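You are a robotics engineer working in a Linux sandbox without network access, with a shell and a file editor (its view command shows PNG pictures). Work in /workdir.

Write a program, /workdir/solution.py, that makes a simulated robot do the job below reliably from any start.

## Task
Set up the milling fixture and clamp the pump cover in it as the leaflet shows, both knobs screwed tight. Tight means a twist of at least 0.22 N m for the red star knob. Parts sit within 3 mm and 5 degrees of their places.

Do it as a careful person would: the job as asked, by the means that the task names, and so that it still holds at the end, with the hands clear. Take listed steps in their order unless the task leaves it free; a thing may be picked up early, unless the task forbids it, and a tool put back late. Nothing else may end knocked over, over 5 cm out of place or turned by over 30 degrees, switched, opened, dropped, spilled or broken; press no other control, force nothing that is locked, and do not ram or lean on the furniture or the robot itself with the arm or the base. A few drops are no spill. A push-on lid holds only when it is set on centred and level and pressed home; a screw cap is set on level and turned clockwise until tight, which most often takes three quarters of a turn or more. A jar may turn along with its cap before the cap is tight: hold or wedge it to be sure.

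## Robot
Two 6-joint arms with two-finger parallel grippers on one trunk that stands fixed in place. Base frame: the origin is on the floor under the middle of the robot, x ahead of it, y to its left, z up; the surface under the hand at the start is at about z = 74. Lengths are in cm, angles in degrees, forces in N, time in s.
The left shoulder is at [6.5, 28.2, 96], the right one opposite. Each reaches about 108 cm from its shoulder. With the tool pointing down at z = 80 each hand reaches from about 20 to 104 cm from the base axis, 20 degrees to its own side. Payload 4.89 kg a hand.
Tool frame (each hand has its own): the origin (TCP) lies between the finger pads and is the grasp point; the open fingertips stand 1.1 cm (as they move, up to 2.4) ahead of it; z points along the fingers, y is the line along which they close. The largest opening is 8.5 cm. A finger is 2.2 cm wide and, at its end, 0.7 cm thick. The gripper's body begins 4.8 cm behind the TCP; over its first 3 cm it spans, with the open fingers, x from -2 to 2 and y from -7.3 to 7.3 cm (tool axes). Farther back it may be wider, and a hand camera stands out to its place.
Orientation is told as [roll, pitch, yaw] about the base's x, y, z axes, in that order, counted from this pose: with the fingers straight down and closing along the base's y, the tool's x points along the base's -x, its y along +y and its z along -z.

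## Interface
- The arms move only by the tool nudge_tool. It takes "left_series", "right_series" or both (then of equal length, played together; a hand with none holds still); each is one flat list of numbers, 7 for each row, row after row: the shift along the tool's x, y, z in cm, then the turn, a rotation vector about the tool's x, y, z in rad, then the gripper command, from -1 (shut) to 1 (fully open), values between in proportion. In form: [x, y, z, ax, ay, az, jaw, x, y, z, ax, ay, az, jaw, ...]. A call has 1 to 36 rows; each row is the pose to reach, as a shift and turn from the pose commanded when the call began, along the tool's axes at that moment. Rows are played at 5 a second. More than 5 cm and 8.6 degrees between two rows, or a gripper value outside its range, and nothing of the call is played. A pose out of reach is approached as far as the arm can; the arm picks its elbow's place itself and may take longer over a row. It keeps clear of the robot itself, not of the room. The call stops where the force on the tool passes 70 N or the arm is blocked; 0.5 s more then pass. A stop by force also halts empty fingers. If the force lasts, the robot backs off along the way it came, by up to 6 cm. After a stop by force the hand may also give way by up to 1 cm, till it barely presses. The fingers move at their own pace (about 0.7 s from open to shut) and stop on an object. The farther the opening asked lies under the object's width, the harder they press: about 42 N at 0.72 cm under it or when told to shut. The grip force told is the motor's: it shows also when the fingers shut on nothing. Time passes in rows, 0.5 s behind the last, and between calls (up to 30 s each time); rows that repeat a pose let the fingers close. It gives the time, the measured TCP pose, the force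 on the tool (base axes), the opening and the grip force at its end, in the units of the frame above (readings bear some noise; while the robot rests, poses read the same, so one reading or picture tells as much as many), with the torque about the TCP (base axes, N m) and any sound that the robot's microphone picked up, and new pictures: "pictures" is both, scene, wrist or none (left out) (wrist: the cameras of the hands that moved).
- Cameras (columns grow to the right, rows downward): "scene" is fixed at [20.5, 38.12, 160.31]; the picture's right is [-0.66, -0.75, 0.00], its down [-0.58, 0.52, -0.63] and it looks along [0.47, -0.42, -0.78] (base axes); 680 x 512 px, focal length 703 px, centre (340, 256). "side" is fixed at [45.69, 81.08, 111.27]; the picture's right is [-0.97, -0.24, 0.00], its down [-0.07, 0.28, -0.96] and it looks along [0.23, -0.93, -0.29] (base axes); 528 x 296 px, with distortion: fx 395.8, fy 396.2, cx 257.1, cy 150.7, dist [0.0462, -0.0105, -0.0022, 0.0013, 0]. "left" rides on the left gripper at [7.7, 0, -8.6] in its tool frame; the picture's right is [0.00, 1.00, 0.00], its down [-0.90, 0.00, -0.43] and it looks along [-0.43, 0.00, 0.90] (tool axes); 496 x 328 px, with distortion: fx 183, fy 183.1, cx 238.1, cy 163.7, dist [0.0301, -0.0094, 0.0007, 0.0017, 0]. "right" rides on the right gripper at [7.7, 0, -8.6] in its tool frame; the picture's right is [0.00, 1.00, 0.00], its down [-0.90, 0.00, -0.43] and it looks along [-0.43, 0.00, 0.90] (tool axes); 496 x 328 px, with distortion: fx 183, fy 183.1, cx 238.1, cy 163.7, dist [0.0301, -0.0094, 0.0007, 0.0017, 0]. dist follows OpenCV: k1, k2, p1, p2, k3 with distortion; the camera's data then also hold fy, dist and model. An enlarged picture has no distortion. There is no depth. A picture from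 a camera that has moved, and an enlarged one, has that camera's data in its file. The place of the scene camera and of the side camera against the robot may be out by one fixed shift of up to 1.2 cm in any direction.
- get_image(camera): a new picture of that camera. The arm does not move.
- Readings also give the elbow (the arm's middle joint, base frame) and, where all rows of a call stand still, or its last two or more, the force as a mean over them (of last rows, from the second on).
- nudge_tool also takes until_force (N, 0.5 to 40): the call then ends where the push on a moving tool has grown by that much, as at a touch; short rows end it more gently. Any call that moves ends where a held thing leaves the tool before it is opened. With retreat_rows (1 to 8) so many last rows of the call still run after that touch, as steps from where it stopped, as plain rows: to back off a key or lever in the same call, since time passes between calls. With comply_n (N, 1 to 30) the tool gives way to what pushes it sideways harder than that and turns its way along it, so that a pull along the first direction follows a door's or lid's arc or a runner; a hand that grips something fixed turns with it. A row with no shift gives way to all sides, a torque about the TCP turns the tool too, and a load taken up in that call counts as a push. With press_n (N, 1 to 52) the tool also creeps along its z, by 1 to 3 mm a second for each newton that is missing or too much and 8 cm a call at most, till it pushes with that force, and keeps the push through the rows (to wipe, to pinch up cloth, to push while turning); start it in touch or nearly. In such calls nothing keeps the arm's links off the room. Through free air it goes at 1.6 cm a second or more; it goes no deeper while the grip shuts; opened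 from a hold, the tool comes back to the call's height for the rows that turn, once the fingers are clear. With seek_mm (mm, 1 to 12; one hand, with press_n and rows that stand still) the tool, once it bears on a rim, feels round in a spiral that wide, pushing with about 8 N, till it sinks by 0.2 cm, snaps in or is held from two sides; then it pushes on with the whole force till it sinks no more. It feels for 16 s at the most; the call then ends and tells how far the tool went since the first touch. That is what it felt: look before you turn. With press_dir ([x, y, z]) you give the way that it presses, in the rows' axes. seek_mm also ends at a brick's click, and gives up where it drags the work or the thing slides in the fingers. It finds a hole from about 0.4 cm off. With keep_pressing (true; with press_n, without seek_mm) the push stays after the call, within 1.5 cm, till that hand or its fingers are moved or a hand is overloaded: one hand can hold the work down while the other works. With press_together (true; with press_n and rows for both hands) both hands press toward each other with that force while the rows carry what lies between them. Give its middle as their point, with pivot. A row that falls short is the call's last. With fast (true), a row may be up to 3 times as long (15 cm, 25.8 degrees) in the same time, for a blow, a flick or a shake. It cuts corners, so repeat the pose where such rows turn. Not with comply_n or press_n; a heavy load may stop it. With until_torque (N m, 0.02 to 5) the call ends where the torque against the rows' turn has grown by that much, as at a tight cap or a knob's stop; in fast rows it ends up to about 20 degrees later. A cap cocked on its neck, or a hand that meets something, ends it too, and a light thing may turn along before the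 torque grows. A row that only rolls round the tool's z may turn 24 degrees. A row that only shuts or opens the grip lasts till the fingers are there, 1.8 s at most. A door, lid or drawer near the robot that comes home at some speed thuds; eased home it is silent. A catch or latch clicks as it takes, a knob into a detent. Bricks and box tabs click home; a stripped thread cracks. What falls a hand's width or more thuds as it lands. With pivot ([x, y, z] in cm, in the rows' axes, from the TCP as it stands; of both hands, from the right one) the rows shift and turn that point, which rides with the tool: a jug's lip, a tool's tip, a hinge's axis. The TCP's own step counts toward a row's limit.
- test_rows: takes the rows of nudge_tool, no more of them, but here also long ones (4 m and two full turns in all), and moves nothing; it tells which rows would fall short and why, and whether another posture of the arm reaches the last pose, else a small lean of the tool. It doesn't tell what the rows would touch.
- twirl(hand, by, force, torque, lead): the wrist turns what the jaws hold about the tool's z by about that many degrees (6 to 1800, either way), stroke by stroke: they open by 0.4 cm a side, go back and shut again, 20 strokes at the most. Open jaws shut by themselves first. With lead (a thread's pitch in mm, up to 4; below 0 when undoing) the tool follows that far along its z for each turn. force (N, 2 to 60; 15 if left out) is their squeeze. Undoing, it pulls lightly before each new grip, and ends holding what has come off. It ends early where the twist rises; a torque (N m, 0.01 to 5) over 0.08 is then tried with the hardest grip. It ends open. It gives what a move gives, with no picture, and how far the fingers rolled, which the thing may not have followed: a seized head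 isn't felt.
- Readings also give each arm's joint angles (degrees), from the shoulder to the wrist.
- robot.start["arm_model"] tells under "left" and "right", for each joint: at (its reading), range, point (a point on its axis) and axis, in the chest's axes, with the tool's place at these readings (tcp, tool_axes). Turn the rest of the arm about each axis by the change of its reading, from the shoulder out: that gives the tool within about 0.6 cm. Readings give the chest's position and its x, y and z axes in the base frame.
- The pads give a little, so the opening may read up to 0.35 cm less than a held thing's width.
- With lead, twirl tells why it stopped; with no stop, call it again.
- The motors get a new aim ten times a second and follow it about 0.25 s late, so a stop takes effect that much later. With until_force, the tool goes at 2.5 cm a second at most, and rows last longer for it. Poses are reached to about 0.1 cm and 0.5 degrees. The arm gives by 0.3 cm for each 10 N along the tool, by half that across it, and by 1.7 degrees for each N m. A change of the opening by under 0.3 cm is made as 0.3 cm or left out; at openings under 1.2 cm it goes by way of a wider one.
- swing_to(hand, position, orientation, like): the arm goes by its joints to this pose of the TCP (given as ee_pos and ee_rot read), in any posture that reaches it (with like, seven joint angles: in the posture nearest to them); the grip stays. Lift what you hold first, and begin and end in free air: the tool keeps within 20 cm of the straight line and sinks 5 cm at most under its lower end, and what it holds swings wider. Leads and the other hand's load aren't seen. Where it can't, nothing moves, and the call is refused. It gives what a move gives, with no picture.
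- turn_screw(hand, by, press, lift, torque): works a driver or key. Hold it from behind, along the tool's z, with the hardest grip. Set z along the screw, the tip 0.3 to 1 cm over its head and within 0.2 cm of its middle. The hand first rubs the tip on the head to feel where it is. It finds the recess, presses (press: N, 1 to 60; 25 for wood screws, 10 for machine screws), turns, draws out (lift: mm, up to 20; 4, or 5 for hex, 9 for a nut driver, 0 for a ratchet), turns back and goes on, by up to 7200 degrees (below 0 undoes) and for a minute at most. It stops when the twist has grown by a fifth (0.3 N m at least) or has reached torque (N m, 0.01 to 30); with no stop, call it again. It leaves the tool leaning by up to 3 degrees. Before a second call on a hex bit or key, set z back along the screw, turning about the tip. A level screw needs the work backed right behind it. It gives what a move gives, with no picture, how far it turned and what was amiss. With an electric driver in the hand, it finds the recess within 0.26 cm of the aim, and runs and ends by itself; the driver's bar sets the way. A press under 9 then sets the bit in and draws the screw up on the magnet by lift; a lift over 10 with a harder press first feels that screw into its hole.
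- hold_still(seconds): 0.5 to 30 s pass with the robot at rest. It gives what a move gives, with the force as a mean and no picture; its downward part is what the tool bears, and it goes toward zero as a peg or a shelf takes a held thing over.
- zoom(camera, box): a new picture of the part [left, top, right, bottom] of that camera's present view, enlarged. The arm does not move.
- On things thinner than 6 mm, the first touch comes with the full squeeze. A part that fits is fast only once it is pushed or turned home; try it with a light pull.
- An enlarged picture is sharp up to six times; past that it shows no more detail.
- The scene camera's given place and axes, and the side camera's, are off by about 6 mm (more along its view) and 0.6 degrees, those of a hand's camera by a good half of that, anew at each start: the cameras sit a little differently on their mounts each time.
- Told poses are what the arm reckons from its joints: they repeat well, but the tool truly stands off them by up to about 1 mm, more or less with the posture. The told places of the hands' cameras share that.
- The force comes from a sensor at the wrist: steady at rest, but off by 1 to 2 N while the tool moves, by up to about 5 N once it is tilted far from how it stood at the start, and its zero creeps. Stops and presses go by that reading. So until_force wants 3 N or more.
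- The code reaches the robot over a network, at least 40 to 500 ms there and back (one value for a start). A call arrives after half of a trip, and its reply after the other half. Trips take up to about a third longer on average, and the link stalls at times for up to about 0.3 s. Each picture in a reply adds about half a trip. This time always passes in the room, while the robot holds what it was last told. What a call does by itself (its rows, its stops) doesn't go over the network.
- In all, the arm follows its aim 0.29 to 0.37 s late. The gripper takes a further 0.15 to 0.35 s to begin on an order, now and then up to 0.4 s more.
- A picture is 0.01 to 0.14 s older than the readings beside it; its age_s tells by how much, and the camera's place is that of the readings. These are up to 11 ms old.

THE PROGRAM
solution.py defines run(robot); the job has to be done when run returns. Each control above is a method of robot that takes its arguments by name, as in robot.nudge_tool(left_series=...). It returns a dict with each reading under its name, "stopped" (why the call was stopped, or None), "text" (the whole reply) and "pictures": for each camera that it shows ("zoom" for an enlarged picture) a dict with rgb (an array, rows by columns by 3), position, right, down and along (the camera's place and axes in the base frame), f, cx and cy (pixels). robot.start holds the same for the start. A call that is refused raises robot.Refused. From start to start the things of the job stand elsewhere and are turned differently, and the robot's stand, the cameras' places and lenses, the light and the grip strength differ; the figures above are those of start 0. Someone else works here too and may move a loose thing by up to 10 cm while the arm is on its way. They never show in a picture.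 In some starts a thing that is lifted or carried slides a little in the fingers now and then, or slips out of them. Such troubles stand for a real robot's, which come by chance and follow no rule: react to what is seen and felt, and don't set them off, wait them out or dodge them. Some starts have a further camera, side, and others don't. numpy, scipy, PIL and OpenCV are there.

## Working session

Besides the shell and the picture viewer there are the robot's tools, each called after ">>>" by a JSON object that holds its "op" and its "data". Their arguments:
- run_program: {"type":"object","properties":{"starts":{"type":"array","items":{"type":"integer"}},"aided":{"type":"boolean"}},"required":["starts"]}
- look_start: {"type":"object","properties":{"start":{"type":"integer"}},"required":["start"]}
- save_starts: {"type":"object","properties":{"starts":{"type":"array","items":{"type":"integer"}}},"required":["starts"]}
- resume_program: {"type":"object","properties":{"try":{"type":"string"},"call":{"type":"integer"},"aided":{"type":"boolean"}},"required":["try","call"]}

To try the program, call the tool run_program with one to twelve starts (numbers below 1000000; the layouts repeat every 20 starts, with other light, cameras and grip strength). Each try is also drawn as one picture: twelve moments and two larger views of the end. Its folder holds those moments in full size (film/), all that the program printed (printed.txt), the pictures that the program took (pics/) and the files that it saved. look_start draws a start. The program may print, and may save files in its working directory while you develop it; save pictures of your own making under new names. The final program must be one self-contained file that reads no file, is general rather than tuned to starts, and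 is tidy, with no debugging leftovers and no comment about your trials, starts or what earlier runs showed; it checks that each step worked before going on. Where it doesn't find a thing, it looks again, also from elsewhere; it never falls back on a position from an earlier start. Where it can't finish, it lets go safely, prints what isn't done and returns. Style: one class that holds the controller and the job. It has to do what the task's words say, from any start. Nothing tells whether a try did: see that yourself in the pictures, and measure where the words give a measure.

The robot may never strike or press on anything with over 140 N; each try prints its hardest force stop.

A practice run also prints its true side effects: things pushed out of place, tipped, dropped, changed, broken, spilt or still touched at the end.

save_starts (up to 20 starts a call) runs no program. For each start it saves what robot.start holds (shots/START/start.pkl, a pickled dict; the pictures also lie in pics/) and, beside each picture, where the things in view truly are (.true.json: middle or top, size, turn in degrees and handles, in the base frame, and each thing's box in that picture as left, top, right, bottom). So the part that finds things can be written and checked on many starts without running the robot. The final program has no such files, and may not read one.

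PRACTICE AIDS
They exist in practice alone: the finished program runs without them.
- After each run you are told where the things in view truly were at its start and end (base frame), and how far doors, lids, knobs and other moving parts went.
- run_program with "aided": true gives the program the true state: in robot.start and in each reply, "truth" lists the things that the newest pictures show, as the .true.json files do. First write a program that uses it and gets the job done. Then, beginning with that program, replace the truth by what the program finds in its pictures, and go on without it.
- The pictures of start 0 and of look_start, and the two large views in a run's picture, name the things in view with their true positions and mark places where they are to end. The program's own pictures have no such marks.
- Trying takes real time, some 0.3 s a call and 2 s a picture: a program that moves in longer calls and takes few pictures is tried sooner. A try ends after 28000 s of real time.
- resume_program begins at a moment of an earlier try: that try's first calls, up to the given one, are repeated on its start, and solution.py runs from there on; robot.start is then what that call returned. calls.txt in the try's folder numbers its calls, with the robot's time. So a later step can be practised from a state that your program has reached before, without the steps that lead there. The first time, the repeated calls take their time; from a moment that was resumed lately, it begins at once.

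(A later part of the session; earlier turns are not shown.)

```bash
cd /workdir && cat src/f_job.py | sed -n 1,430p
```

```text
# ---------------------------------------------------------------- the controller and the job

class FixtureJob:
    """Works through the leaflet with one hand at a time. A try that goes wrong raises RuntimeError."""

    TRIES = 20
    TIGHT = 0.42
    PITCH = 0.125

    def __init__(self, robot):
        self.robot, self.state = robot, robot.start
        pictures = robot.start["pictures"]
        self.lens = {hand: pictures[hand] for hand in HANDS}
        self.hue = {hand: table_hue(pictures[hand]["rgb"]) for hand in HANDS}
        self.mounts = {hand: [inverse(self.tool(hand)) @ self.told_camera(pictures[hand])] for hand in HANDS}
        self.mount_error = {hand: np.eye(4) for hand in HANDS}
        self.aim = {hand: self.tool(hand) for hand in HANDS}
        self.readings = {hand: 1 for hand in HANDS}
        self.opening = {hand: 8.5 for hand in HANDS}
        self.hand = "left"
        self.held = None
        self.last_seen = None
        self.table = 74.0
        self.plates = {}
        self.green = np.zeros(MAP_SIZE, bool)
        self.ground = np.full(MAP_SIZE, self.table, np.float32)
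        self.clutter = np.zeros(MAP_SIZE, bool)
        self.loose = []
        self.fitted = {}
        self.misses = []

    # ------------------------------------------------------------ moving

    @property
    def plate(self):
        """The plate's pose as the working arm reckons it."""
        return self.plates.get(self.hand, next(iter(self.plates.values())))

    def reading(self, name):
        return np.array(self.state[f"{self.hand}_{name}"], float)

    def width(self):
        return float(self.reading("gripper_width"))

    def tool(self, hand=None):
        hand = hand or self.hand
        return tool_pose(self.state[f"{hand}_ee_pos"], self.state[f"{hand}_ee_rot"])

    def series(self, poses):
        """The poses as rows for the working hand."""
        rows, before = [], np.zeros(3)
        for pose in poses:
            change = inverse(self.aim[self.hand]) @ pose
            vector = Rotation.from_matrix(change[:3, :3]).as_rotvec()
            before = min(vector, vector - 2 * np.pi * unit(vector), key=lambda v: np.linalg.norm(v - before))
            rows += [*change[:3, 3], *before, self.opening[self.hand] / 4.25 - 1]
        return {f"{self.hand}_series": [float(value) for value in rows]}

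    def play(self, poses, settle=2, **stops):
        """Go through the poses; tells whether one of the stops ended the move."""
        poses = [*poses, *[poses[-1]] * settle]
        for first in range(0, len(poses), 36):
            rows = poses[first:first + 36]
            self.state = self.robot.nudge_tool(**self.series(rows), **stops)
            stopped = self.state["stopped"]
            miss = self.follow_aim(rows[-1], bool(stopped) or "press_n" in stops)
            if self.held and ("left the tool" in (stopped or "") or self.width() < self.held.width - 0.6):
                lost, self.held, self.last_seen = self.held.kind, None, self.tool()[:3, 3]
                raise RuntimeError(f"the {lost.name} slipped out of the fingers")
            if not stops and (stopped or miss > 1.5):
                raise RuntimeError(f"the {self.hand} arm did not get through: {stopped}")
            if stopped:
                return True
        return False

    def follow_aim(self, goal, touched):
        """Keep track of the commanded pose, which rows count from; tells how far the tool is from the goal."""
        hand, reached = self.hand, self.tool()
        offset = np.r_[reached[:3, 3] - goal[:3, 3], Rotation.from_matrix((reached @ inverse(goal))[:3, :3]).as_rotvec()]
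        if touched or np.linalg.norm(offset[:3]) > 0.15 or np.linalg.norm(offset[3:]) > 0.015:
            self.aim[hand], self.readings[hand] = reached, 0 if touched else 1
        elif np.abs(goal - self.aim[hand]).max() > 0.3:
            self.readings[hand] = min(self.readings[hand] + 1, 6)
            self.aim[hand] = twisted(goal, offset / self.readings[hand], goal[:3, 3])
        else:
            self.aim[hand] = goal
        return np.linalg.norm(offset[:3])

    def move(self, goal, stride=4.0, **more):
        return self.play(line_of(self.hand, self.aim[self.hand], drawn_in(self.hand, goal), stride), **more)

    def rise(self, by, stride=2.0, **more):
        return self.move(shift(0, 0, by) @ self.aim[self.hand], stride, **more)

    def fingers(self, opening):
        self.opening[self.hand] = opening
        self.play([self.aim[self.hand]], settle=1)

    def route(self, goal, room):
        """A way to the goal: straight up, across with the hand and its load clear of everything, and down."""
        start = self.aim[self.hand]
        opening, stride = (self.held.width, 2.0) if self.held else (self.opening[self.hand], 3.0)
        across = [drawn_in(self.hand, pose) for pose in (start, *line_of(self.hand, start, goal, stride))]
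        levels = []
        for pose in across:
            points = arm_points(self.hand, pose, opening)
            if self.held:
                points = np.r_[points, apply(pose @ self.held.hold, self.held.kind.points)]
            below = np.maximum(room[GAPS[-1]][cells(points)], self.table + 4)
            levels.append(pose[2, 3] + max((below + 1.3 - points[:, 2]).max(), 0))
        levels = maximum_filter1d(levels, 5)
        levels = np.minimum(np.maximum.accumulate(levels), np.maximum.accumulate(levels[::-1])[::-1])
        corners = [drawn_in(self.hand, shift(0, 0, level - pose[2, 3]) @ pose) for level, pose in zip(levels, across)]
        corners = [start, corners[0], *corners, corners[-1], across[-1]]
        return [pose for a, b in zip(corners, corners[1:]) for pose in line_of(self.hand, a, b, 3.6)]

    def reaches(self, tool, spare=0.0):
        """Whether the hand can come down to this pose from above."""
        above = shift(0, 0, 8) @ tool
        if overreach(self.hand, above) > -spare:
            return False
        way = [drawn_in(self.hand, pose) for pose in line_of(self.hand, self.aim[self.hand], above, 10)[::-6]]
        return "fall short" not in self.robot.test_rows(**self.series([*way[::-1], tool]))["text"]

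    def travel(self, goal):
        self.play(self.route(goal, self.room()))

    def park(self):
        self.opening[self.hand] = 8.5
        self.travel(tool_pose((min(self.plate[0, 3] - 12, 50), 46 * HANDS[self.hand], self.table + 30), (0, 0, 0)))

    def use(self, hand):
        if hand != self.hand:
            self.park()
            self.hand = hand

    # ------------------------------------------------------------ seeing

    @staticmethod
    def told_camera(picture):
        return frame(np.stack([picture["right"], picture["down"], picture["along"]], 1), picture["position"])

    def mount(self):
        """The told pose of the working hand's camera in the tool's frame, as the mean of all readings."""
        poses = np.array(self.mounts[self.hand])
        return frame(Rotation.from_matrix(poses[:, :3, :3]).mean().as_matrix(), poses[:, :3, 3].mean(0))

    def fixed_things(self):
        if not self.plates:
            return []
        return [(FIXTURE, self.plate), *[(done.kind, self.plate @ done.seat) for done in self.fitted.values()]]

    def room(self, without=None):
        """Height maps of all that is known, each widened by one of GAPS."""
        things = self.fixed_things() + [(seen.kind, seen.pose) for seen in self.loose if seen is not without]
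        heights = height_map(np.maximum(self.ground, self.table + 3 * self.clutter, dtype=np.float32), things)
        return {gap: widened(heights, gap) for gap in GAPS}

    def look(self, point=None, span=None):
        """A view from the working hand: all of it, or so many cm from top to bottom round a point."""
        hand, lens = self.hand, self.lens[self.hand]
        size = np.array(lens["rgb"].shape[1::-1])
        box = (0, 0, *size)
        if point is not None:
            local = apply(inverse(self.tool() @ self.mount() @ self.mount_error[hand]), point)
            half = size / 2 * np.clip(span * lens["f"] / local[2] / size[1], 1 / 5, 1)
            middle = np.clip(lens["f"] * local[:2] / local[2] + (lens["cx"], lens["cy"]), half, size - half)
            box = (*middle - half, *middle + half)
        return self.view_of(self.robot.zoom(camera=hand, box=[int(round(edge)) for edge in box])["pictures"]["zoom"])

    def view_of(self, picture):
        hand, rgb, told = self.hand, picture["rgb"], self.told_camera(picture)
        self.hue[hand] = table_hue(rgb, self.hue[hand])
        self.mounts[hand].append(inverse(self.tool()) @ told)
        view = SimpleNamespace(image=np.sqrt(rgb.astype(np.float32) / 255 + 0.02), f=picture["f"],
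                               centre=np.array([picture["cx"], picture["cy"]]), camera=told @ self.mount_error[hand],
                               tool=told @ inverse(self.mount()), colours=colour_maps(rgb, self.hue[hand]))
        boxes = [*finger_boxes(self.width()), HAND_BOXES[0]]
        gripper = [apply(view.tool, block(*box).reshape(-1, 3)) for box in boxes]
        view.fingers = grown(paint(view, gripper), view.f / (100 if hand in self.plates else 25))
        view.blockers = [ConvexHull(corners).equations for corners in gripper[:6]]
        view.blockers += [ConvexHull(apply(pose, corners) - (0, 0, 0.1)).equations
                          for kind, pose in self.fixed_things() * (hand in self.plates) if kind.period == 360
                          for corners in kind.solids[:4]]
        view.open = {colour: ~view.fingers for colour in view.colours}
        view.lines, view.backdrop = np.ones_like(view.fingers), np.zeros_like(view.fingers)
        return view

    def look_for_loose(self, point, span):
        """A view in which the colours and lines of the fixture and its fitted parts count for nothing."""
        view = self.look(point, span)
        margin = 0.3 * scale_at(view, self.plate[:3, 3])
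        rule_out(view, FIXTURE, self.plate, ["grey"])
        rule_out(view, PLATE, self.plate, [])
        view.open["black"] &= ~view.backdrop | grown(silhouette(view, PLATE, self.plate), -margin)
        view.open["red"] &= ~grown(paint(view, [apply(self.plate, STRIPE)]), margin)
        for kind, pose in self.fixed_things()[1:]:
            rule_out(view, kind, pose, [kind.colour, "grey", "black"])
        return view

    def platforms(self):
        """The loose things that are wide enough for a part to land on."""
        return [(seen.kind, seen.pose) for seen in self.loose if seen.kind.radius > 5]

    def levels_at(self, view, pixel):
        """The heights of the surfaces that a thing seen at this pixel may rest on."""
        heights = height_map(np.full(MAP_SIZE, self.table, np.float32), self.fixed_things() + self.platforms())
        below = {z: float(heights[cells(on_level(view, pixel, z))]) for z in self.table + np.arange(1, 10, 0.5)}
        return sorted({level for z, level in below.items() if 0 < z - level < 1.6})

    def identify(self, view, patch):
        """What a patch of the picture is: a sighting, or None. In a glare a flat washer looks white."""
        pixel = np.argwhere(patch).mean(0)[::-1]
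        area = patch.sum() / scale_at(view, on_level(view, pixel, self.table + 2)) ** 2
        shown = {colour for colour, layer in view.colours.items() if layer[patch].mean() > 0.25}
        found = []
        for kind in KINDS:
            if kind.area[0] < area < kind.area[1] and (kind.colour in shown or kind is WASHER and "grey" in shown):
                for level in [self.table] if kind is STAND else self.levels_at(view, pixel):
                    seen = recognise(view, kind, pixel, level, 1.2 + 0.25 * math.sqrt(area))
                    seen = leaning([view], seen) if 0.35 < seen.quality < 0.75 else seen
                    if kind.colour in shown or tilt_of(seen.pose) < 1:
                        found.append(seen)
            if found and best_of(found).quality > 0.8:
                break
        return best_of(found) if found else None

    def scan(self, view):
        """Bring the list of loose things up to date with what the view shows."""
        known, doubtful = [], []
        for seen in self.loose:
            if outline(view, seen.kind, seen.pose).share < 0.85:
                (doubtful if seen.kind is LUMP else known).append(seen)
            elif seen.kind is not LUMP:
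                again = sighting([view], seen.kind, refine([view], seen.kind, seen.pose, FLAT))
                if again.quality > 0.68:
                    known.append(again)
                elif view.colours["green"][silhouette(view, seen.kind, seen.pose)].mean() < 0.8:
                    doubtful.append(seen)
        for seen in known:
            rule_out_loose(view, seen)
        self.loose = known
        for seen in sorted(doubtful + self.new_things(view), key=lambda seen: -seen.quality):
            if all(np.linalg.norm((apply(other.pose, other.kind.points) - seen.middle)[:, :2], axis=1).min() > 1.3
                   for other in self.loose):
                self.loose.append(seen)

    def new_things(self, view):
        """Add the things that explain the view's coloured patches to the list; returns the patches left, as lumps."""
        scale = scale_at(view, on_level(view, np.array(view.fingers.shape[::-1]) / 2, self.table))
        border = grown(view.fingers, 2)
        border[[0, -1]] = border[:, [0, -1]] = True
        smooth = np.linalg.norm(edge_field(view.image), axis=2) < 0.5
        whole = np.ones_like(smooth)
        tried, left = [], []
        for colours, mask, least in ((["grey"], whole, 20), (["red"], whole, 0.7), (["blue"], whole, 0.7),
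                                     (["yellow"], whole, 0.7), (["grey", "black"], whole, 0.7),
                                     (["black"], whole, 0.7), (["grey"], whole, 0.7), (["grey"], smooth, 0.7)):
            while True:
                shown = mask & np.any([(view.colours[c] > 0.5) & view.open[c] for c in colours], axis=0)
                patch = largest_patch(grown(grown(shown, -0.15 * scale), 0.15 * scale))
                if patch.sum() < least * scale ** 2:
                    break
                around = grown(patch, 0.6 * scale) & ~grown(patch, 0.2 * scale)
                on_table = ((view.colours["green"] > 0.5) | view.backdrop)[around].mean() > 0.3
                fresh = all((patch & other).sum() < 0.8 * (patch | other).sum() for other in tried)
                tried.append(patch)
                seen = self.identify(view, patch) if fresh and on_table and not border[patch].any() else None
                if seen and seen.quality > 0.58:
                    self.loose.append(seen)
                    rule_out_loose(view, seen)
                    if silhouette(view, seen.kind, seen.pose)[patch].mean() > 0.1:
                        continue
                elif seen and seen.kind.radius < 5:
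                    left.append((shift(*seen.middle[:2], self.table), around))
                mask = mask & ~patch
        return [SimpleNamespace(kind=LUMP, pose=pose, quality=0, middle=apply(pose, LUMP.centre))
                for pose, around in left if not view.backdrop[around].any()]

    def note_table(self, view):
        self.green |= mapped(view, (view.colours["green"] > 0.7) & ~view.fingers, self.table)

    def note_clutter(self, view, spot):
        """Mark what shows round the spot besides the table and the known things."""
        margin = 0.3 * scale_at(view, spot)
        strange = grown(grown((view.colours["green"] < 0.2) & ~view.backdrop & ~view.fingers, -margin), margin)
        self.clutter = mapped(view, strange, self.table + 1) & (np.linalg.norm(MAP_GRID - spot[:2], axis=2) < 10)

    def map_ground(self):
        """Take all that covers a wide stretch of table behind the fixture for a slope like the leaflet's."""
        covered = grown(grown(~self.green[::5, ::5], -5), 5)
        covered[:int(self.plate[0, 3] + 10 - MAP_CORNER[0])] = False
        rise = np.zeros(covered.shape, np.float32)
        for row in range(1, len(rise)):
            rise[row] = covered[row] * np.minimum(maximum_filter1d(rise[row - 1], 3) + 1.5, 28)
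        self.ground = self.table + np.kron(rise, np.ones((5, 5), np.float32))

    # ------------------------------------------------------------ getting to know the room

    def find_fixture(self):
        """Find the plate from high up, then each camera's error and each arm's reckoning of the plate."""
        height, plate, overviews = self.table + 34, None, []
        for self.hand in HANDS:
            self.rise(max(height - self.tool()[2, 3], 0), settle=0)
        for x in (58, 46, 70):
            for self.hand, side in HANDS.items():
                self.move(tool_pose((x, 26 * side, height), (0, 0, 0)))
            for self.hand in HANDS:
                overviews.append(self.look())
                plate = stripe_in(overviews[-1], self.table + PLATE_HEIGHT) if plate is None else plate
            if plate is not None:
                break
        else:
            raise RuntimeError("the fixture is not in sight")
        for self.hand, side in HANDS.items():
            self.move(tool_pose((min(plate[0, 3] - 12, 50), 46 * side, self.table + 30), (0, 0, 0)), settle=0)
        for self.hand in HANDS:
            plate = self.calibrate(plate)
            self.table = plate[2, 3] - PLATE_HEIGHT
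            self.ground[:] = self.table
            self.park()
        self.last_seen = plate[:3, 3]
        for view in overviews:
            self.note_table(view)

    def calibrate(self, plate):
        """Look at the plate from several sides, for the camera's error and the plate's pose."""
        views = []
        for x, y, z, yaw, pitch in ((0, -3, 14, 90, 0), (-8, 0, 12, 180, 0), (7, 0, 12, 180, 0), (0, 0, 14, 90, 22),
                                    (8, 0, 12, 0, 0), (-7, 0, 12, 0, 0), (0, -6, 13, 90, -20)):
            self.move(plate @ tool_pose((x, y, z), (0, pitch, yaw)))
            view = self.look(apply(plate, (x / 2, 0, 0)), 20)
            pose = plate_in(view, plate, 3)
            if support(view, PLATE, pose) > 0.8:
                views.append((view, pose))
        if len(views) < 4:
            raise RuntimeError(f"the {self.hand} camera does not show the plate clearly")
        self.mount_error[self.hand], self.plates[self.hand], misfit = fit_camera(views, plate)
        if misfit > 0.8:
            raise RuntimeError(f"the {self.hand} camera's views of the plate do not agree")
        return self.plate

    def survey(self, yaw=0, height=30):
        """Look over the whole table, each hand on its side."""
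        for hand in sorted(HANDS, key=lambda hand: hand != self.hand):
            self.use(hand)
            self.opening[hand] = 8.5
            for x, y in ((0, 28), (-14, 42), (12, 38), (14, 13), (-14, 13)):
                spot = np.array([self.plate[0, 3] + x, y * HANDS[hand], self.table])
                self.travel(tool_pose(spot + (0, 0, height), (0, 0, yaw * HANDS[hand])))
                view = self.look_for_loose(spot, 1.3 * height)
                self.note_table(view)
                self.scan(view)
        self.map_ground()

    def look_over(self, point):
        """Hover over a point, with the hand of its side, and scan its surroundings."""
        self.use("left" if point[1] > 0 else "right")
        self.opening[self.hand] = 8.5
        spot = np.array([point[0], point[1], self.table])
        self.travel(tool_pose(spot + (0, 0, 19), (0, 0, 0)))
        view = self.look_for_loose(spot, 27)
        self.scan(view)
        self.note_clutter(view, spot)
        return view

    # ------------------------------------------------------------ finding a part

    def sightings(self, kind):
        return [seen for seen in self.loose if seen.kind is kind]

    def look_at(self, seen, side=None):
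        """A close view of a loose thing, from where the hand is or from a side (a turn about the thing)."""
        if side is not None:
            place = (*seen.middle[:2], max(self.table + 17, seen.middle[2] + 12))
            self.travel(tool_pose(place, (0, 0, bearing(self.hand, seen.middle) + side)) @ shift(3, 0, 0))
        view = self.look_for_loose(seen.middle, 2 * seen.kind.radius + 4)
        for other in self.loose:
            if other is not seen and other.quality > 0.72:
                rule_out_loose(view, other)
        return view

    def guesses(self, view, seen):
        """The ways in which a thing of this kind may rest about where it was seen, as far as one view tells."""
        pixel = project(view, seen.middle)
        return [sighting([view], seen.kind, refine([view], seen.kind, seen.pose, FLAT)),
                *[recognise(view, seen.kind, pixel, level, 1.5) for level in self.levels_at(view, pixel)]]

    def inspect(self, seen):
        """Look closely at a loose thing, from three sides unless it plainly stands on the table.

        Returns its new sighting, or None.
        """
        kind, views = seen.kind, [self.look_at(seen)]
        best = best_of(self.guesses(views[0], seen))
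        if best.quality < 0.76 or tilt_of(best.pose) > 1 or abs(best.pose[2, 3] - self.table) > 0.25:
            views += [self.look_at(seen, side) for side in (75, -75)]
            best = best_of(leaning([view, *[other for other in views if other is not view]],
                                   sighting(views, kind, refine(views, kind, guess.pose, FLAT)))
                           for view in views for guess in self.guesses(view, seen))
        self.loose = [other for other in self.loose if other is not seen]
        if best.quality < 0.55:
            return None
        self.loose.append(best)
        return best

    def comb(self, kind, platform, pose, station):
        """Look for a part by its edges alone, on a thing that may have its colour, from a station over that thing."""
        view, stride = self.look_over(apply(pose, station)), max(5.0, kind.radius)
        rows = [np.linspace(-half, half, 2 * math.ceil(2 * half / stride) + 1)[1::2]
                for half in platform.corners.max(0)[:2]]
        pixels = project(view, apply(pose, [(x, y, 1.5) for x, y in itertools.product(*rows)]))
        found = [recognise(view, kind, pixel, level, 0.7 * stride)
                 for pixel in pixels[within(view, pixels)] for level in self.levels_at(view, pixel)]
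        found = [leaning([view], seen) for seen in sorted(found, key=lambda seen: -seen.quality)[:8]]
        for seen in sorted(found, key=lambda seen: -seen.quality)[:3]:
            if seen.quality > 0.4:
                self.look_over(seen.middle)
                if self.inspect(seen):
                    return

    def searches(self, kind, near):
        """Ways to look for a part, ever wider and more thorough."""
        def lumps():
            for lump in sorted(self.sightings(LUMP), key=lambda lump: np.linalg.norm(lump.middle - near))[:4]:
                if np.linalg.norm(lump.middle - near) < 25:
                    yield functools.partial(self.look_over, lump.middle)

        yield functools.partial(self.look_over, near)
        yield from lumps()
```

```bash
cd /workdir && cat src/f_job.py | sed -n 431,830p
```

```text
        yield self.survey
        for station in ((0, -3, 0), (-9, 3, 0), (9, 3, 0)):
            yield functools.partial(self.comb, kind, FIXTURE, self.plate, station)
        for platform, pose in self.platforms():
            yield functools.partial(self.comb, kind, platform, pose, (0, 0, 0))
        yield from lumps()
        for yaw in (70, -70):
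            yield functools.partial(self.survey, yaw, 24)

    def locate(self, todo):
        """Find the part to take next for this step, and all others of its kind, and leave the hand over it."""
        kind, seat = todo.kind, self.seat(todo)[:3, 3]
        wanted, searches = sum(later.kind is kind for later in self.pending()), self.searches(kind, self.last_seen)

        def order(seen):
            on_fixture = (np.abs(apply(inverse(self.plate), seen.middle)[:2]) < (17, 9)).all()
            return np.linalg.norm(seen.middle - seat) - 100 * on_fixture - 60 * min(seen.quality, 0.7)

        for _ in range(8):
            while len(self.sightings(kind)) < wanted and (search := next(searches, None)):
                search()
            if not self.sightings(kind):
                raise LookupError(f"no {kind.name} is in sight")
            self.last_seen = min(self.sightings(kind), key=order).middle
            self.look_over(self.last_seen)
            near = [seen for seen in self.sightings(kind) if np.linalg.norm(seen.middle - self.last_seen) < 6]
            if near and (seen := self.inspect(min(near, key=order))):
                return seen
        raise RuntimeError(f"the {kind.name} is not where it seemed to be")

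    # ------------------------------------------------------------ taking a part

    def is_overhung(self, seen):
        """Whether the part reaches under the fitted cover or a fitted strap, which it would lift along."""
        points = apply(shift(0, 0, 0.3) @ seen.pose, seen.kind.points)
        return any(behind(kind.planes[0], apply(inverse(pose), points), np.array([0, 0, 1000])).any()
                   for kind, pose in self.fixed_things()[1:] if kind.period == 360)

    def has_missed(self, tool):
        """Whether a grip much like this one has already gone wrong."""
        return any(np.linalg.norm(tool[:3, 3] - miss[:3, 3]) < 1 and abs(tool[:3, 1] @ miss[:3, 1]) > 0.9
                   for miss in self.misses)

    def is_clear(self, room, tool, opening):
        """The room that the hand has in this pose; 0 where it has none, or where the arm cannot take it."""
        if lean_of(tool) > STEEPEST + 1 or wrist_turn(self.hand, tool) > 155 or overreach(self.hand, tool) > -1:
            return 0
        return 0 if self.has_missed(tool) else clearance(room, arm_points(self.hand, tool, opening))

    def choose_grip(self, seen, to_move=True):
        """The best grip that is clear of the room and within the arm's reach, or None."""
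        room = self.room(without=seen)
        choices = [(fitting_grips, 1.0), (turning_grips, 1.0), *[(moving_grips, 1.0), (moving_grips, 0.5)] * to_move]
        for maker, spare in [] if self.is_overhung(seen) else choices:
            found, tried = [], []
            for grip in maker(seen.kind, seen.pose):
                grip.tool, grip.opening = seen.pose @ inverse(grip.hold), grip.width + spare
                gap, lean = self.is_clear(room, grip.tool, grip.opening), lean_of(grip.tool)
                if gap:
                    grip.cost += 0.3 / gap * (1 + lean / 30) + wrist_turn(self.hand, grip.tool) / 300 + lean / 100
                    found.append(grip)
            for grip in sorted(found, key=lambda grip: grip.cost):
                if len(tried) < 8 and all(np.abs(grip.tool - tool)[:3, :3].max() > 0.2 for tool in tried):
                    tried.append(grip.tool)
                    if self.reaches(grip.tool):
                        return grip
        return None

    def take(self, seen, grip):
        """Come down over a loose part, make sure that it is still there, and grip it."""
        kind = seen.kind
        self.opening[self.hand] = grip.opening
        lowest = apply(grip.tool, gripper_points(round(grip.width, 1)))[:, 2].min()
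        self.travel(shift(0, 0, apply(seen.pose, kind.corners)[:, 2].max() + 1.5 - lowest) @ grip.tool)
        view = self.look(seen.middle, 2 * kind.radius + 2)
        now = sighting([view], kind, refine([view], kind, seen.pose, FLAT, 0.5))
        tool = now.pose @ inverse(grip.hold)
        self.loose = [other for other in self.loose if other is not seen] + [now]
        if quality(view, kind, now.pose) < 0.5 or (np.abs(tool - grip.tool) > (0.3, 0.3, 0.3, 0.9)).any():
            raise RuntimeError(f"the {kind.name} is not as it was seen before")
        tool[2, 3] = max(tool[2, 3], grip.tool[2, 3])
        self.misses.append(tool)
        over = shift(0, 0, self.aim[self.hand][2, 3] - 0.5 - tool[2, 3]) @ tool
        way = line_of(self.hand, self.aim[self.hand], over, 0.4) + line_of(self.hand, over, tool, 0.45)
        if self.play(way, settle=1, until_force=7) and self.tool()[2, 3] > tool[2, 3] + 0.25:
            raise RuntimeError(f"the fingers met something on their way to the {kind.name}")
        self.fingers(0)
        if abs(self.width() - grip.width + 0.05) > 0.4:
            raise RuntimeError(f"the fingers did not get hold of the {kind.name}")
        grip.hold, self.held, self.misses = inverse(self.tool()) @ now.pose, grip, []
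        self.loose.pop()

    def drag(self, seen):
        """Press the shut fingertips on a part that cannot be gripped, and draw it into the open."""
        room, points = self.room(without=seen), apply(seen.pose, seen.kind.points)
        level, inland = points[:, 2].min() + 0.5, unit(self.work_spot() - seen.middle)
        crowded = widened(room[GAPS[-1]], 1)

        def hindrance(way):
            inside = [room[GAPS[0]][cells(points + way * share)] > np.maximum(points[:, 2], level)
                      for share in (0.25, 0.5, 0.75, 1)]
            beside = crowded[cells(points + way)] > level
            return 4 * np.mean(inside) + np.mean(beside) - 0.02 * way @ inland

        tools = pressing_poses(seen.kind, seen.pose)
        for way, tool in itertools.product(sorted(circle(2.5, 0, count=16), key=hindrance)[:5], tools):
            if all(self.is_clear(room, shift(*way * share) @ tool, 0) for share in (0, 0.5, 1)) and self.reaches(tool):
                break
        else:
            raise RuntimeError(f"the hands cannot get at the {seen.kind.name}")
        self.opening[self.hand] = 0
        self.travel(shift(0, 0, 1.5) @ tool)
        self.move(shift(0, 0, -0.5) @ tool, 0.15, settle=0, until_force=3.5)
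        self.move(shift(*way) @ self.aim[self.hand], 0.2, settle=0, press_n=5, until_force=18)
        self.rise(4)
        self.misses.append(tool)
        self.last_seen = seen.middle + way

    def held_pose(self):
        return self.tool() @ self.held.hold

    def check_hold(self):
        """See where the part sits in the fingers now, as it may have slid; tells whether it is plain to see."""
        kind, hold = self.held.kind, self.held.hold
        view = self.look(apply(self.held_pose(), kind.centre), 2 * kind.radius + 2.2)
        found = []
        for sunk in (0, 0.3, 0.6, 0.9, 1.2, 1.5):
            pose = refine([view], kind, shift(0, 0, -sunk) @ view.tool @ hold, (0.15, 0.06, 0.3, 0.3, 2, 1), 0.25,
                          view.tool[:3, :3])
            found.append((support(view, kind, pose) - 0.02 * sunk, pose))
        fit, pose = max(found, key=lambda pair: pair[0])
        if fit > 0.5:
            self.held.hold = inverse(view.tool) @ pose
        return fit > 0.5

    # ------------------------------------------------------------ setting a part down on the table

    def work_spot(self):
        """A place on the table beside the fixture, easy to reach and far from the table's edge."""
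        return np.array([min(self.plate[0, 3] - 3, 64), 28 * HANDS[self.hand], self.table])

    def free_spots(self):
        """Places on bare table with room to spare: near ones, and those near the work spot, first."""
        inland = grown(grown(self.green[::5, ::5], 4), -12)
        crowded = widened(self.room()[GAPS[-1]], self.held.kind.radius + 1.5)
        spots = [np.array([x, y * HANDS[self.hand], self.table]) for x in range(30, 96, 3) for y in range(-9, 49, 3)]
        spots = [spot for spot in spots
                 if inland[tuple(np.array(cells(spot)) // 5)] and crowded[cells(spot)] < self.table + 0.1]
        here, best = self.tool()[:3, 3], self.work_spot()
        return sorted(spots, key=lambda spot: np.linalg.norm(spot - here) + np.sum(((spot - best) / (3, 6, 1)) ** 2))

    def put_down_pose(self):
        """A pose for setting the held part down where it can be taken anew."""
        room, laid, kind = self.room(), laid_down(self.held), self.held.kind
        tools = (shift(*spot) @ turn("z", bearing(self.hand, spot) + yaw) @ laid
                 for spot in self.free_spots() for yaw in (0, 60, -60, 120, -120, 150, -150))
        clear = (tool for tool in tools
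                 if clearance(room, arm_points(self.hand, tool, self.held.width + 1)) == GAPS[-1])
        second_best = None
        for tool in itertools.islice(clear, 40):
            if self.reaches(tool, spare=4):
                second_best = tool if second_best is None else second_best
                if self.choose_grip(SimpleNamespace(kind=kind, pose=tool @ self.held.hold), to_move=False):
                    return tool
        if second_best is None:
            raise RuntimeError(f"there is no free place for the {kind.name}")
        return second_best

    def set_down(self):
        kind, laid, tool = self.held.kind, laid_down(self.held), self.put_down_pose()
        self.travel(shift(0, 0, 2.5) @ tool)
        if self.check_hold():
            tool = tool @ inverse(laid) @ laid_down(self.held)
            self.move(shift(0, 0, 0.8) @ tool, 0.5, settle=1)
        self.move(shift(0, 0, -0.1) @ tool, 0.1, settle=0, until_force=3.5)
        self.last_seen = apply(self.held_pose(), kind.centre)
        self.loose.append(SimpleNamespace(kind=kind, pose=self.held_pose(), quality=0.7, middle=self.last_seen))
        self.let_go(kind)

    def let_go(self, kind):
        self.held = None
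        self.fingers(min(self.width() + 1, 8.5))
        self.rise(2 * kind.radius if kind.period < 360 else 4)

    # ------------------------------------------------------------ fitting a part

    def seat(self, todo):
        return self.plate @ todo.seat

    def tool_at(self, todo, yaw):
        """The tool's pose that has the held part on its seat; a round part is turned to suit the tool's yaw."""
        tool = self.seat(todo) @ inverse(self.held.hold)
        if todo.kind.period < 360:
            tool = self.seat(todo) @ turn("z", yaw - yaw_of(tool @ DOWN)) @ inverse(self.held.hold)
        return tool

    def height_over_seat(self, todo):
        return self.held_pose()[2, 3] - self.seat(todo)[2, 3]

    def working_yaw(self, todo):
        """A yaw that has the fingers close across the row of holes; for a knob, with room to turn it."""
        middle, now = bearing(self.hand, self.seat(todo)[:3, 3]), tool_angles(self.hand, self.tool())[2]
        yaws = [middle + wrap(yaw_of(self.plate) + flip - middle) for flip in (0, 180)]
        return max(yaws) if todo.kind is KNOB else min(yaws, key=lambda yaw: abs(yaw - now))

    def bring(self, todo):
        """Carry the part to just over its place and line it up; returns the tool's pose that would seat it."""
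        yaw, above = self.working_yaw(todo), shift(0, 0, todo.lead_in + 0.8)
        self.travel(shift(0, 0, 1.4) @ above @ self.tool_at(todo, yaw))
        if not self.check_hold():
            raise RuntimeError(f"the {todo.kind.name} sits badly in the fingers")
        tool = self.tool_at(todo, yaw)
        self.move(above @ tool, 0.6)
        return tool

    def insert(self, todo):
        """Lower the part onto its seat, feeling for the way in if it catches."""
        for _ in range(3):
            self.move(shift(0, 0, -0.12) @ self.bring(todo), 0.2, settle=0, until_force=6)
            for help_in in ({}, {"press_n": 13}, {"press_n": 13, "seek_mm": 3}):
                if help_in:
                    self.play([self.aim[self.hand]], settle=11, **help_in)
                if self.height_over_seat(todo) > 0.25:
                    self.check_hold()
                if self.height_over_seat(todo) <= 0.25:
                    return
            self.rise(2)
        raise RuntimeError(f"the {todo.name} does not go in")

    def on_seat(self, todo, risen=0.0):
        """A sighting of the part on its seat, or at most so far above it, from where the hand is; else None."""
        kind, seat = todo.kind, self.seat(todo)
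        view = self.look(apply(seat, kind.centre), 2 * kind.radius + 3)
        guesses = [shift(0, 0, z) @ seat @ turn("z", spin) for z in np.arange(0, risen + 0.1, 0.4)
                   for spin in (range(0, 72, 12) if kind is KNOB else (0,))]
        pose = max((refine([view], kind, guess, (0.15, 0.15, 0.15, 1, 1, 5), 0.25) for guess in guesses),
                   key=lambda pose: support(view, kind, pose))
        off = inverse(seat) @ pose
        good = (support(view, kind, pose) > 0.5 and math.hypot(*off[:2, 3]) < 0.3 and -0.3 < off[2, 3] < risen + 0.3
                and tilt_of(off) < 4 and (kind.period < 360 or abs(yaw_of(off)) < 4))
        return sighting([view], kind, pose) if good else None

    def revisit(self, todo):
        """Go back over the seat, to see whether the part has ended up on it."""
        self.opening[self.hand] = 8.5
        self.travel(tool_pose(self.seat(todo)[:3, 3] + (0, 0, todo.kind.height + 5), (0, 0, self.working_yaw(todo))))
        return self.on_seat(todo, todo.lead_in if todo.kind is KNOB else 0)

    def roll(self, by, lead=0.0, **stops):
        """Turn the tool about its z, clockwise from above, sinking by the lead with each full turn."""
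        angles = np.linspace(0, by, max(math.ceil(abs(by) / 23.5), 1) + 1)[1:]
        return self.play([self.aim[self.hand] @ turn("z", angle) @ shift(0, 0, lead * angle / 360) for angle in angles],
                         settle=0, **stops)

    def thread_takes(self):
        """Turn the held knob on its stud under a light push; a light pull then tells whether the thread took."""
        start, axis = self.aim[self.hand], (self.aim[self.hand] @ self.held.hold)[:3, 3]
        room = tool_angles(self.hand, start)[2] - bearing(self.hand, axis) + 160
        self.play([twisted(start, np.radians([0, 0, 0, 0, 0, -angle]), axis)
                   for angle in np.arange(8, min(room, 217), 8)], settle=0, press_n=6)
        return self.rise(1.8, 0.1, settle=0, until_force=12)

    def start_thread(self, todo):
        """Set the knob on its stud, unless it is there already, and get its thread to take."""
        if np.linalg.norm((self.held_pose() - self.seat(todo))[:2, 3]) < 0.5 and self.thread_takes():
            return
        for _ in range(3):
            self.move(shift(0, 0, 0.4) @ self.bring(todo), 0.15, settle=0, until_force=4)
            if self.thread_takes():
                return
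        raise RuntimeError(f"the thread of the {todo.name} does not take")

    def regrip(self, todo, ahead):
        """Open the fingers round the knob and roll back by half lobes, till the wrist can turn so far ahead."""
        self.fingers(KNOB.width + 1.2)
        place, yaw = self.seat(todo)[:3, 3], tool_angles(self.hand, self.aim[self.hand])[2]
        back = 36 * max(math.ceil((bearing(self.hand, place) + ahead - 160 - yaw) / 36), 0)
        self.roll(-back)
        height = KNOB.grip[1] - KNOB.inset + fingertip(KNOB.width) + 0.3
        self.move(tool_pose(place + (0, 0, height), (0, 0, yaw + back)), settle=0)

    def screw_down(self, todo):
        """Spin the knob down with a light grip, stroke by stroke, then tighten it with a hard one."""
        self.held = None
        for _ in range(14):
            self.regrip(todo, 288)
            self.fingers(KNOB.width - 0.35)
            if self.roll(288, self.PITCH, until_torque=0.12):
                break
        else:
            raise RuntimeError(f"the {todo.name} does not come down")
        for _ in range(4):
            self.regrip(todo, 125)
            idle = self.reading("ft_torque")[2]
            self.fingers(0)
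            for _ in range(25):
                self.roll(5)
                if self.reading("ft_torque")[2] - idle > self.TIGHT:
                    return
        raise RuntimeError(f"the {todo.name} does not get tight")

    # ------------------------------------------------------------ the job

    def pending(self):
        return [todo for todo in LEAFLET if todo.name not in self.fitted]

    def square_straps(self):
        """A falling part may swing a strap that is not clamped yet; the fingers set it straight by its heel."""
        for strap, washer, knob in (LEAFLET[-6::2], LEAFLET[-5::2]):
            if strap.name not in self.fitted or knob.name in self.fitted or self.revisit(strap):
                continue
            heel = tool_pose(apply(self.seat(strap), (2.5, 0, 0.5 + fingertip(STRAP.width))),
                             (0, 0, self.working_yaw(strap)))
            self.opening[self.hand] = 7
            self.travel(shift(0, 0, 3) @ heel)
            if not self.move(heel, 0.3, until_force=5):
                self.fingers(STRAP.width - 0.3)
            self.let_go(STRAP)
            if not self.revisit(strap):
                del self.fitted[strap.name]
                self.fitted.pop(washer.name, None)

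    def recover(self, todo):
        """After a try that did not fit its part: empty the hand, and see whether the part is on its seat anyway."""
        if self.held:
            self.set_down()
        self.fingers(min(self.width() + 1.2, 8.5))
        self.rise(max(self.table + 16 - self.tool()[2, 3], 0))
        if np.linalg.norm((self.last_seen - self.plate[:3, 3])[:2]) < 24:
            self.square_straps()
        return self.revisit(todo) if np.linalg.norm((self.last_seen - self.seat(todo)[:3, 3])[:2]) < 3 else None

    def attempt(self, todo, seen):
        """One try at a step; tells whether the part is fitted, or has only been stood up or moved."""
        grip = self.choose_grip(seen)
        if grip is None and abs(seen.middle[1]) < 25:
            self.use(next(hand for hand in HANDS if hand != self.hand))
            grip = self.choose_grip(seen)
        if grip is None:
            self.drag(self.locate(todo))
            return False
        self.take(seen, grip)
        if grip.purpose != "fit":
            self.set_down()
            return False
        self.last_seen = self.seat(todo)[:3, 3]
        if todo.kind is KNOB:
            self.start_thread(todo)
            self.screw_down(todo)
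        else:
            self.insert(todo)
        self.let_go(todo.kind)
        if not self.on_seat(todo):
            raise RuntimeError(f"the {todo.name} is not on its seat")
        return True

    def work(self):
        """Do the steps in their order, each till its part is seen on its seat."""
        tries, done = collections.Counter(), True
        while self.pending():
            todo = self.pending()[0]
            tries[todo.name] += 1
            if tries[todo.name] > self.TRIES:
                raise RuntimeError(f"the {todo.name} could not be fitted")
            try:
                seen = None if done else self.recover(todo)
                if todo is self.pending()[0]:
                    done = bool(seen and todo.kind is not KNOB) or self.attempt(todo, seen or self.locate(todo))
            except RuntimeError as trouble:
                print(f"Trying again: {trouble}.")
                done = False
            if done:
                self.fitted[todo.name] = todo

    def stand_clear(self):
        """Let go of whatever is held, once it rests on something, and take both hands away."""
        if self.held:
            self.rise(self.table - self.tool()[2, 3], 0.4, until_force=5)
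            self.let_go(self.held.kind)
        for self.hand in sorted(HANDS, key=lambda hand: hand != self.hand):
            self.rise(max(self.table + 20 - self.tool()[2, 3], 0), settle=0)
            self.move(tool_pose((62, 30 * HANDS[self.hand], self.table + 34), (0, 0, 0)))

    def run(self):
        try:
            self.find_fixture()
            self.survey()
            self.work()
        except (RuntimeError, LookupError, self.robot.Refused) as trouble:
            print(f"Stopped: {trouble}.")
            print("Not done:", ", ".join(todo.name for todo in self.pending()))
        with contextlib.suppress(RuntimeError, self.robot.Refused):
            self.stand_clear()


def run(robot):
    FixtureJob(robot).run()
```

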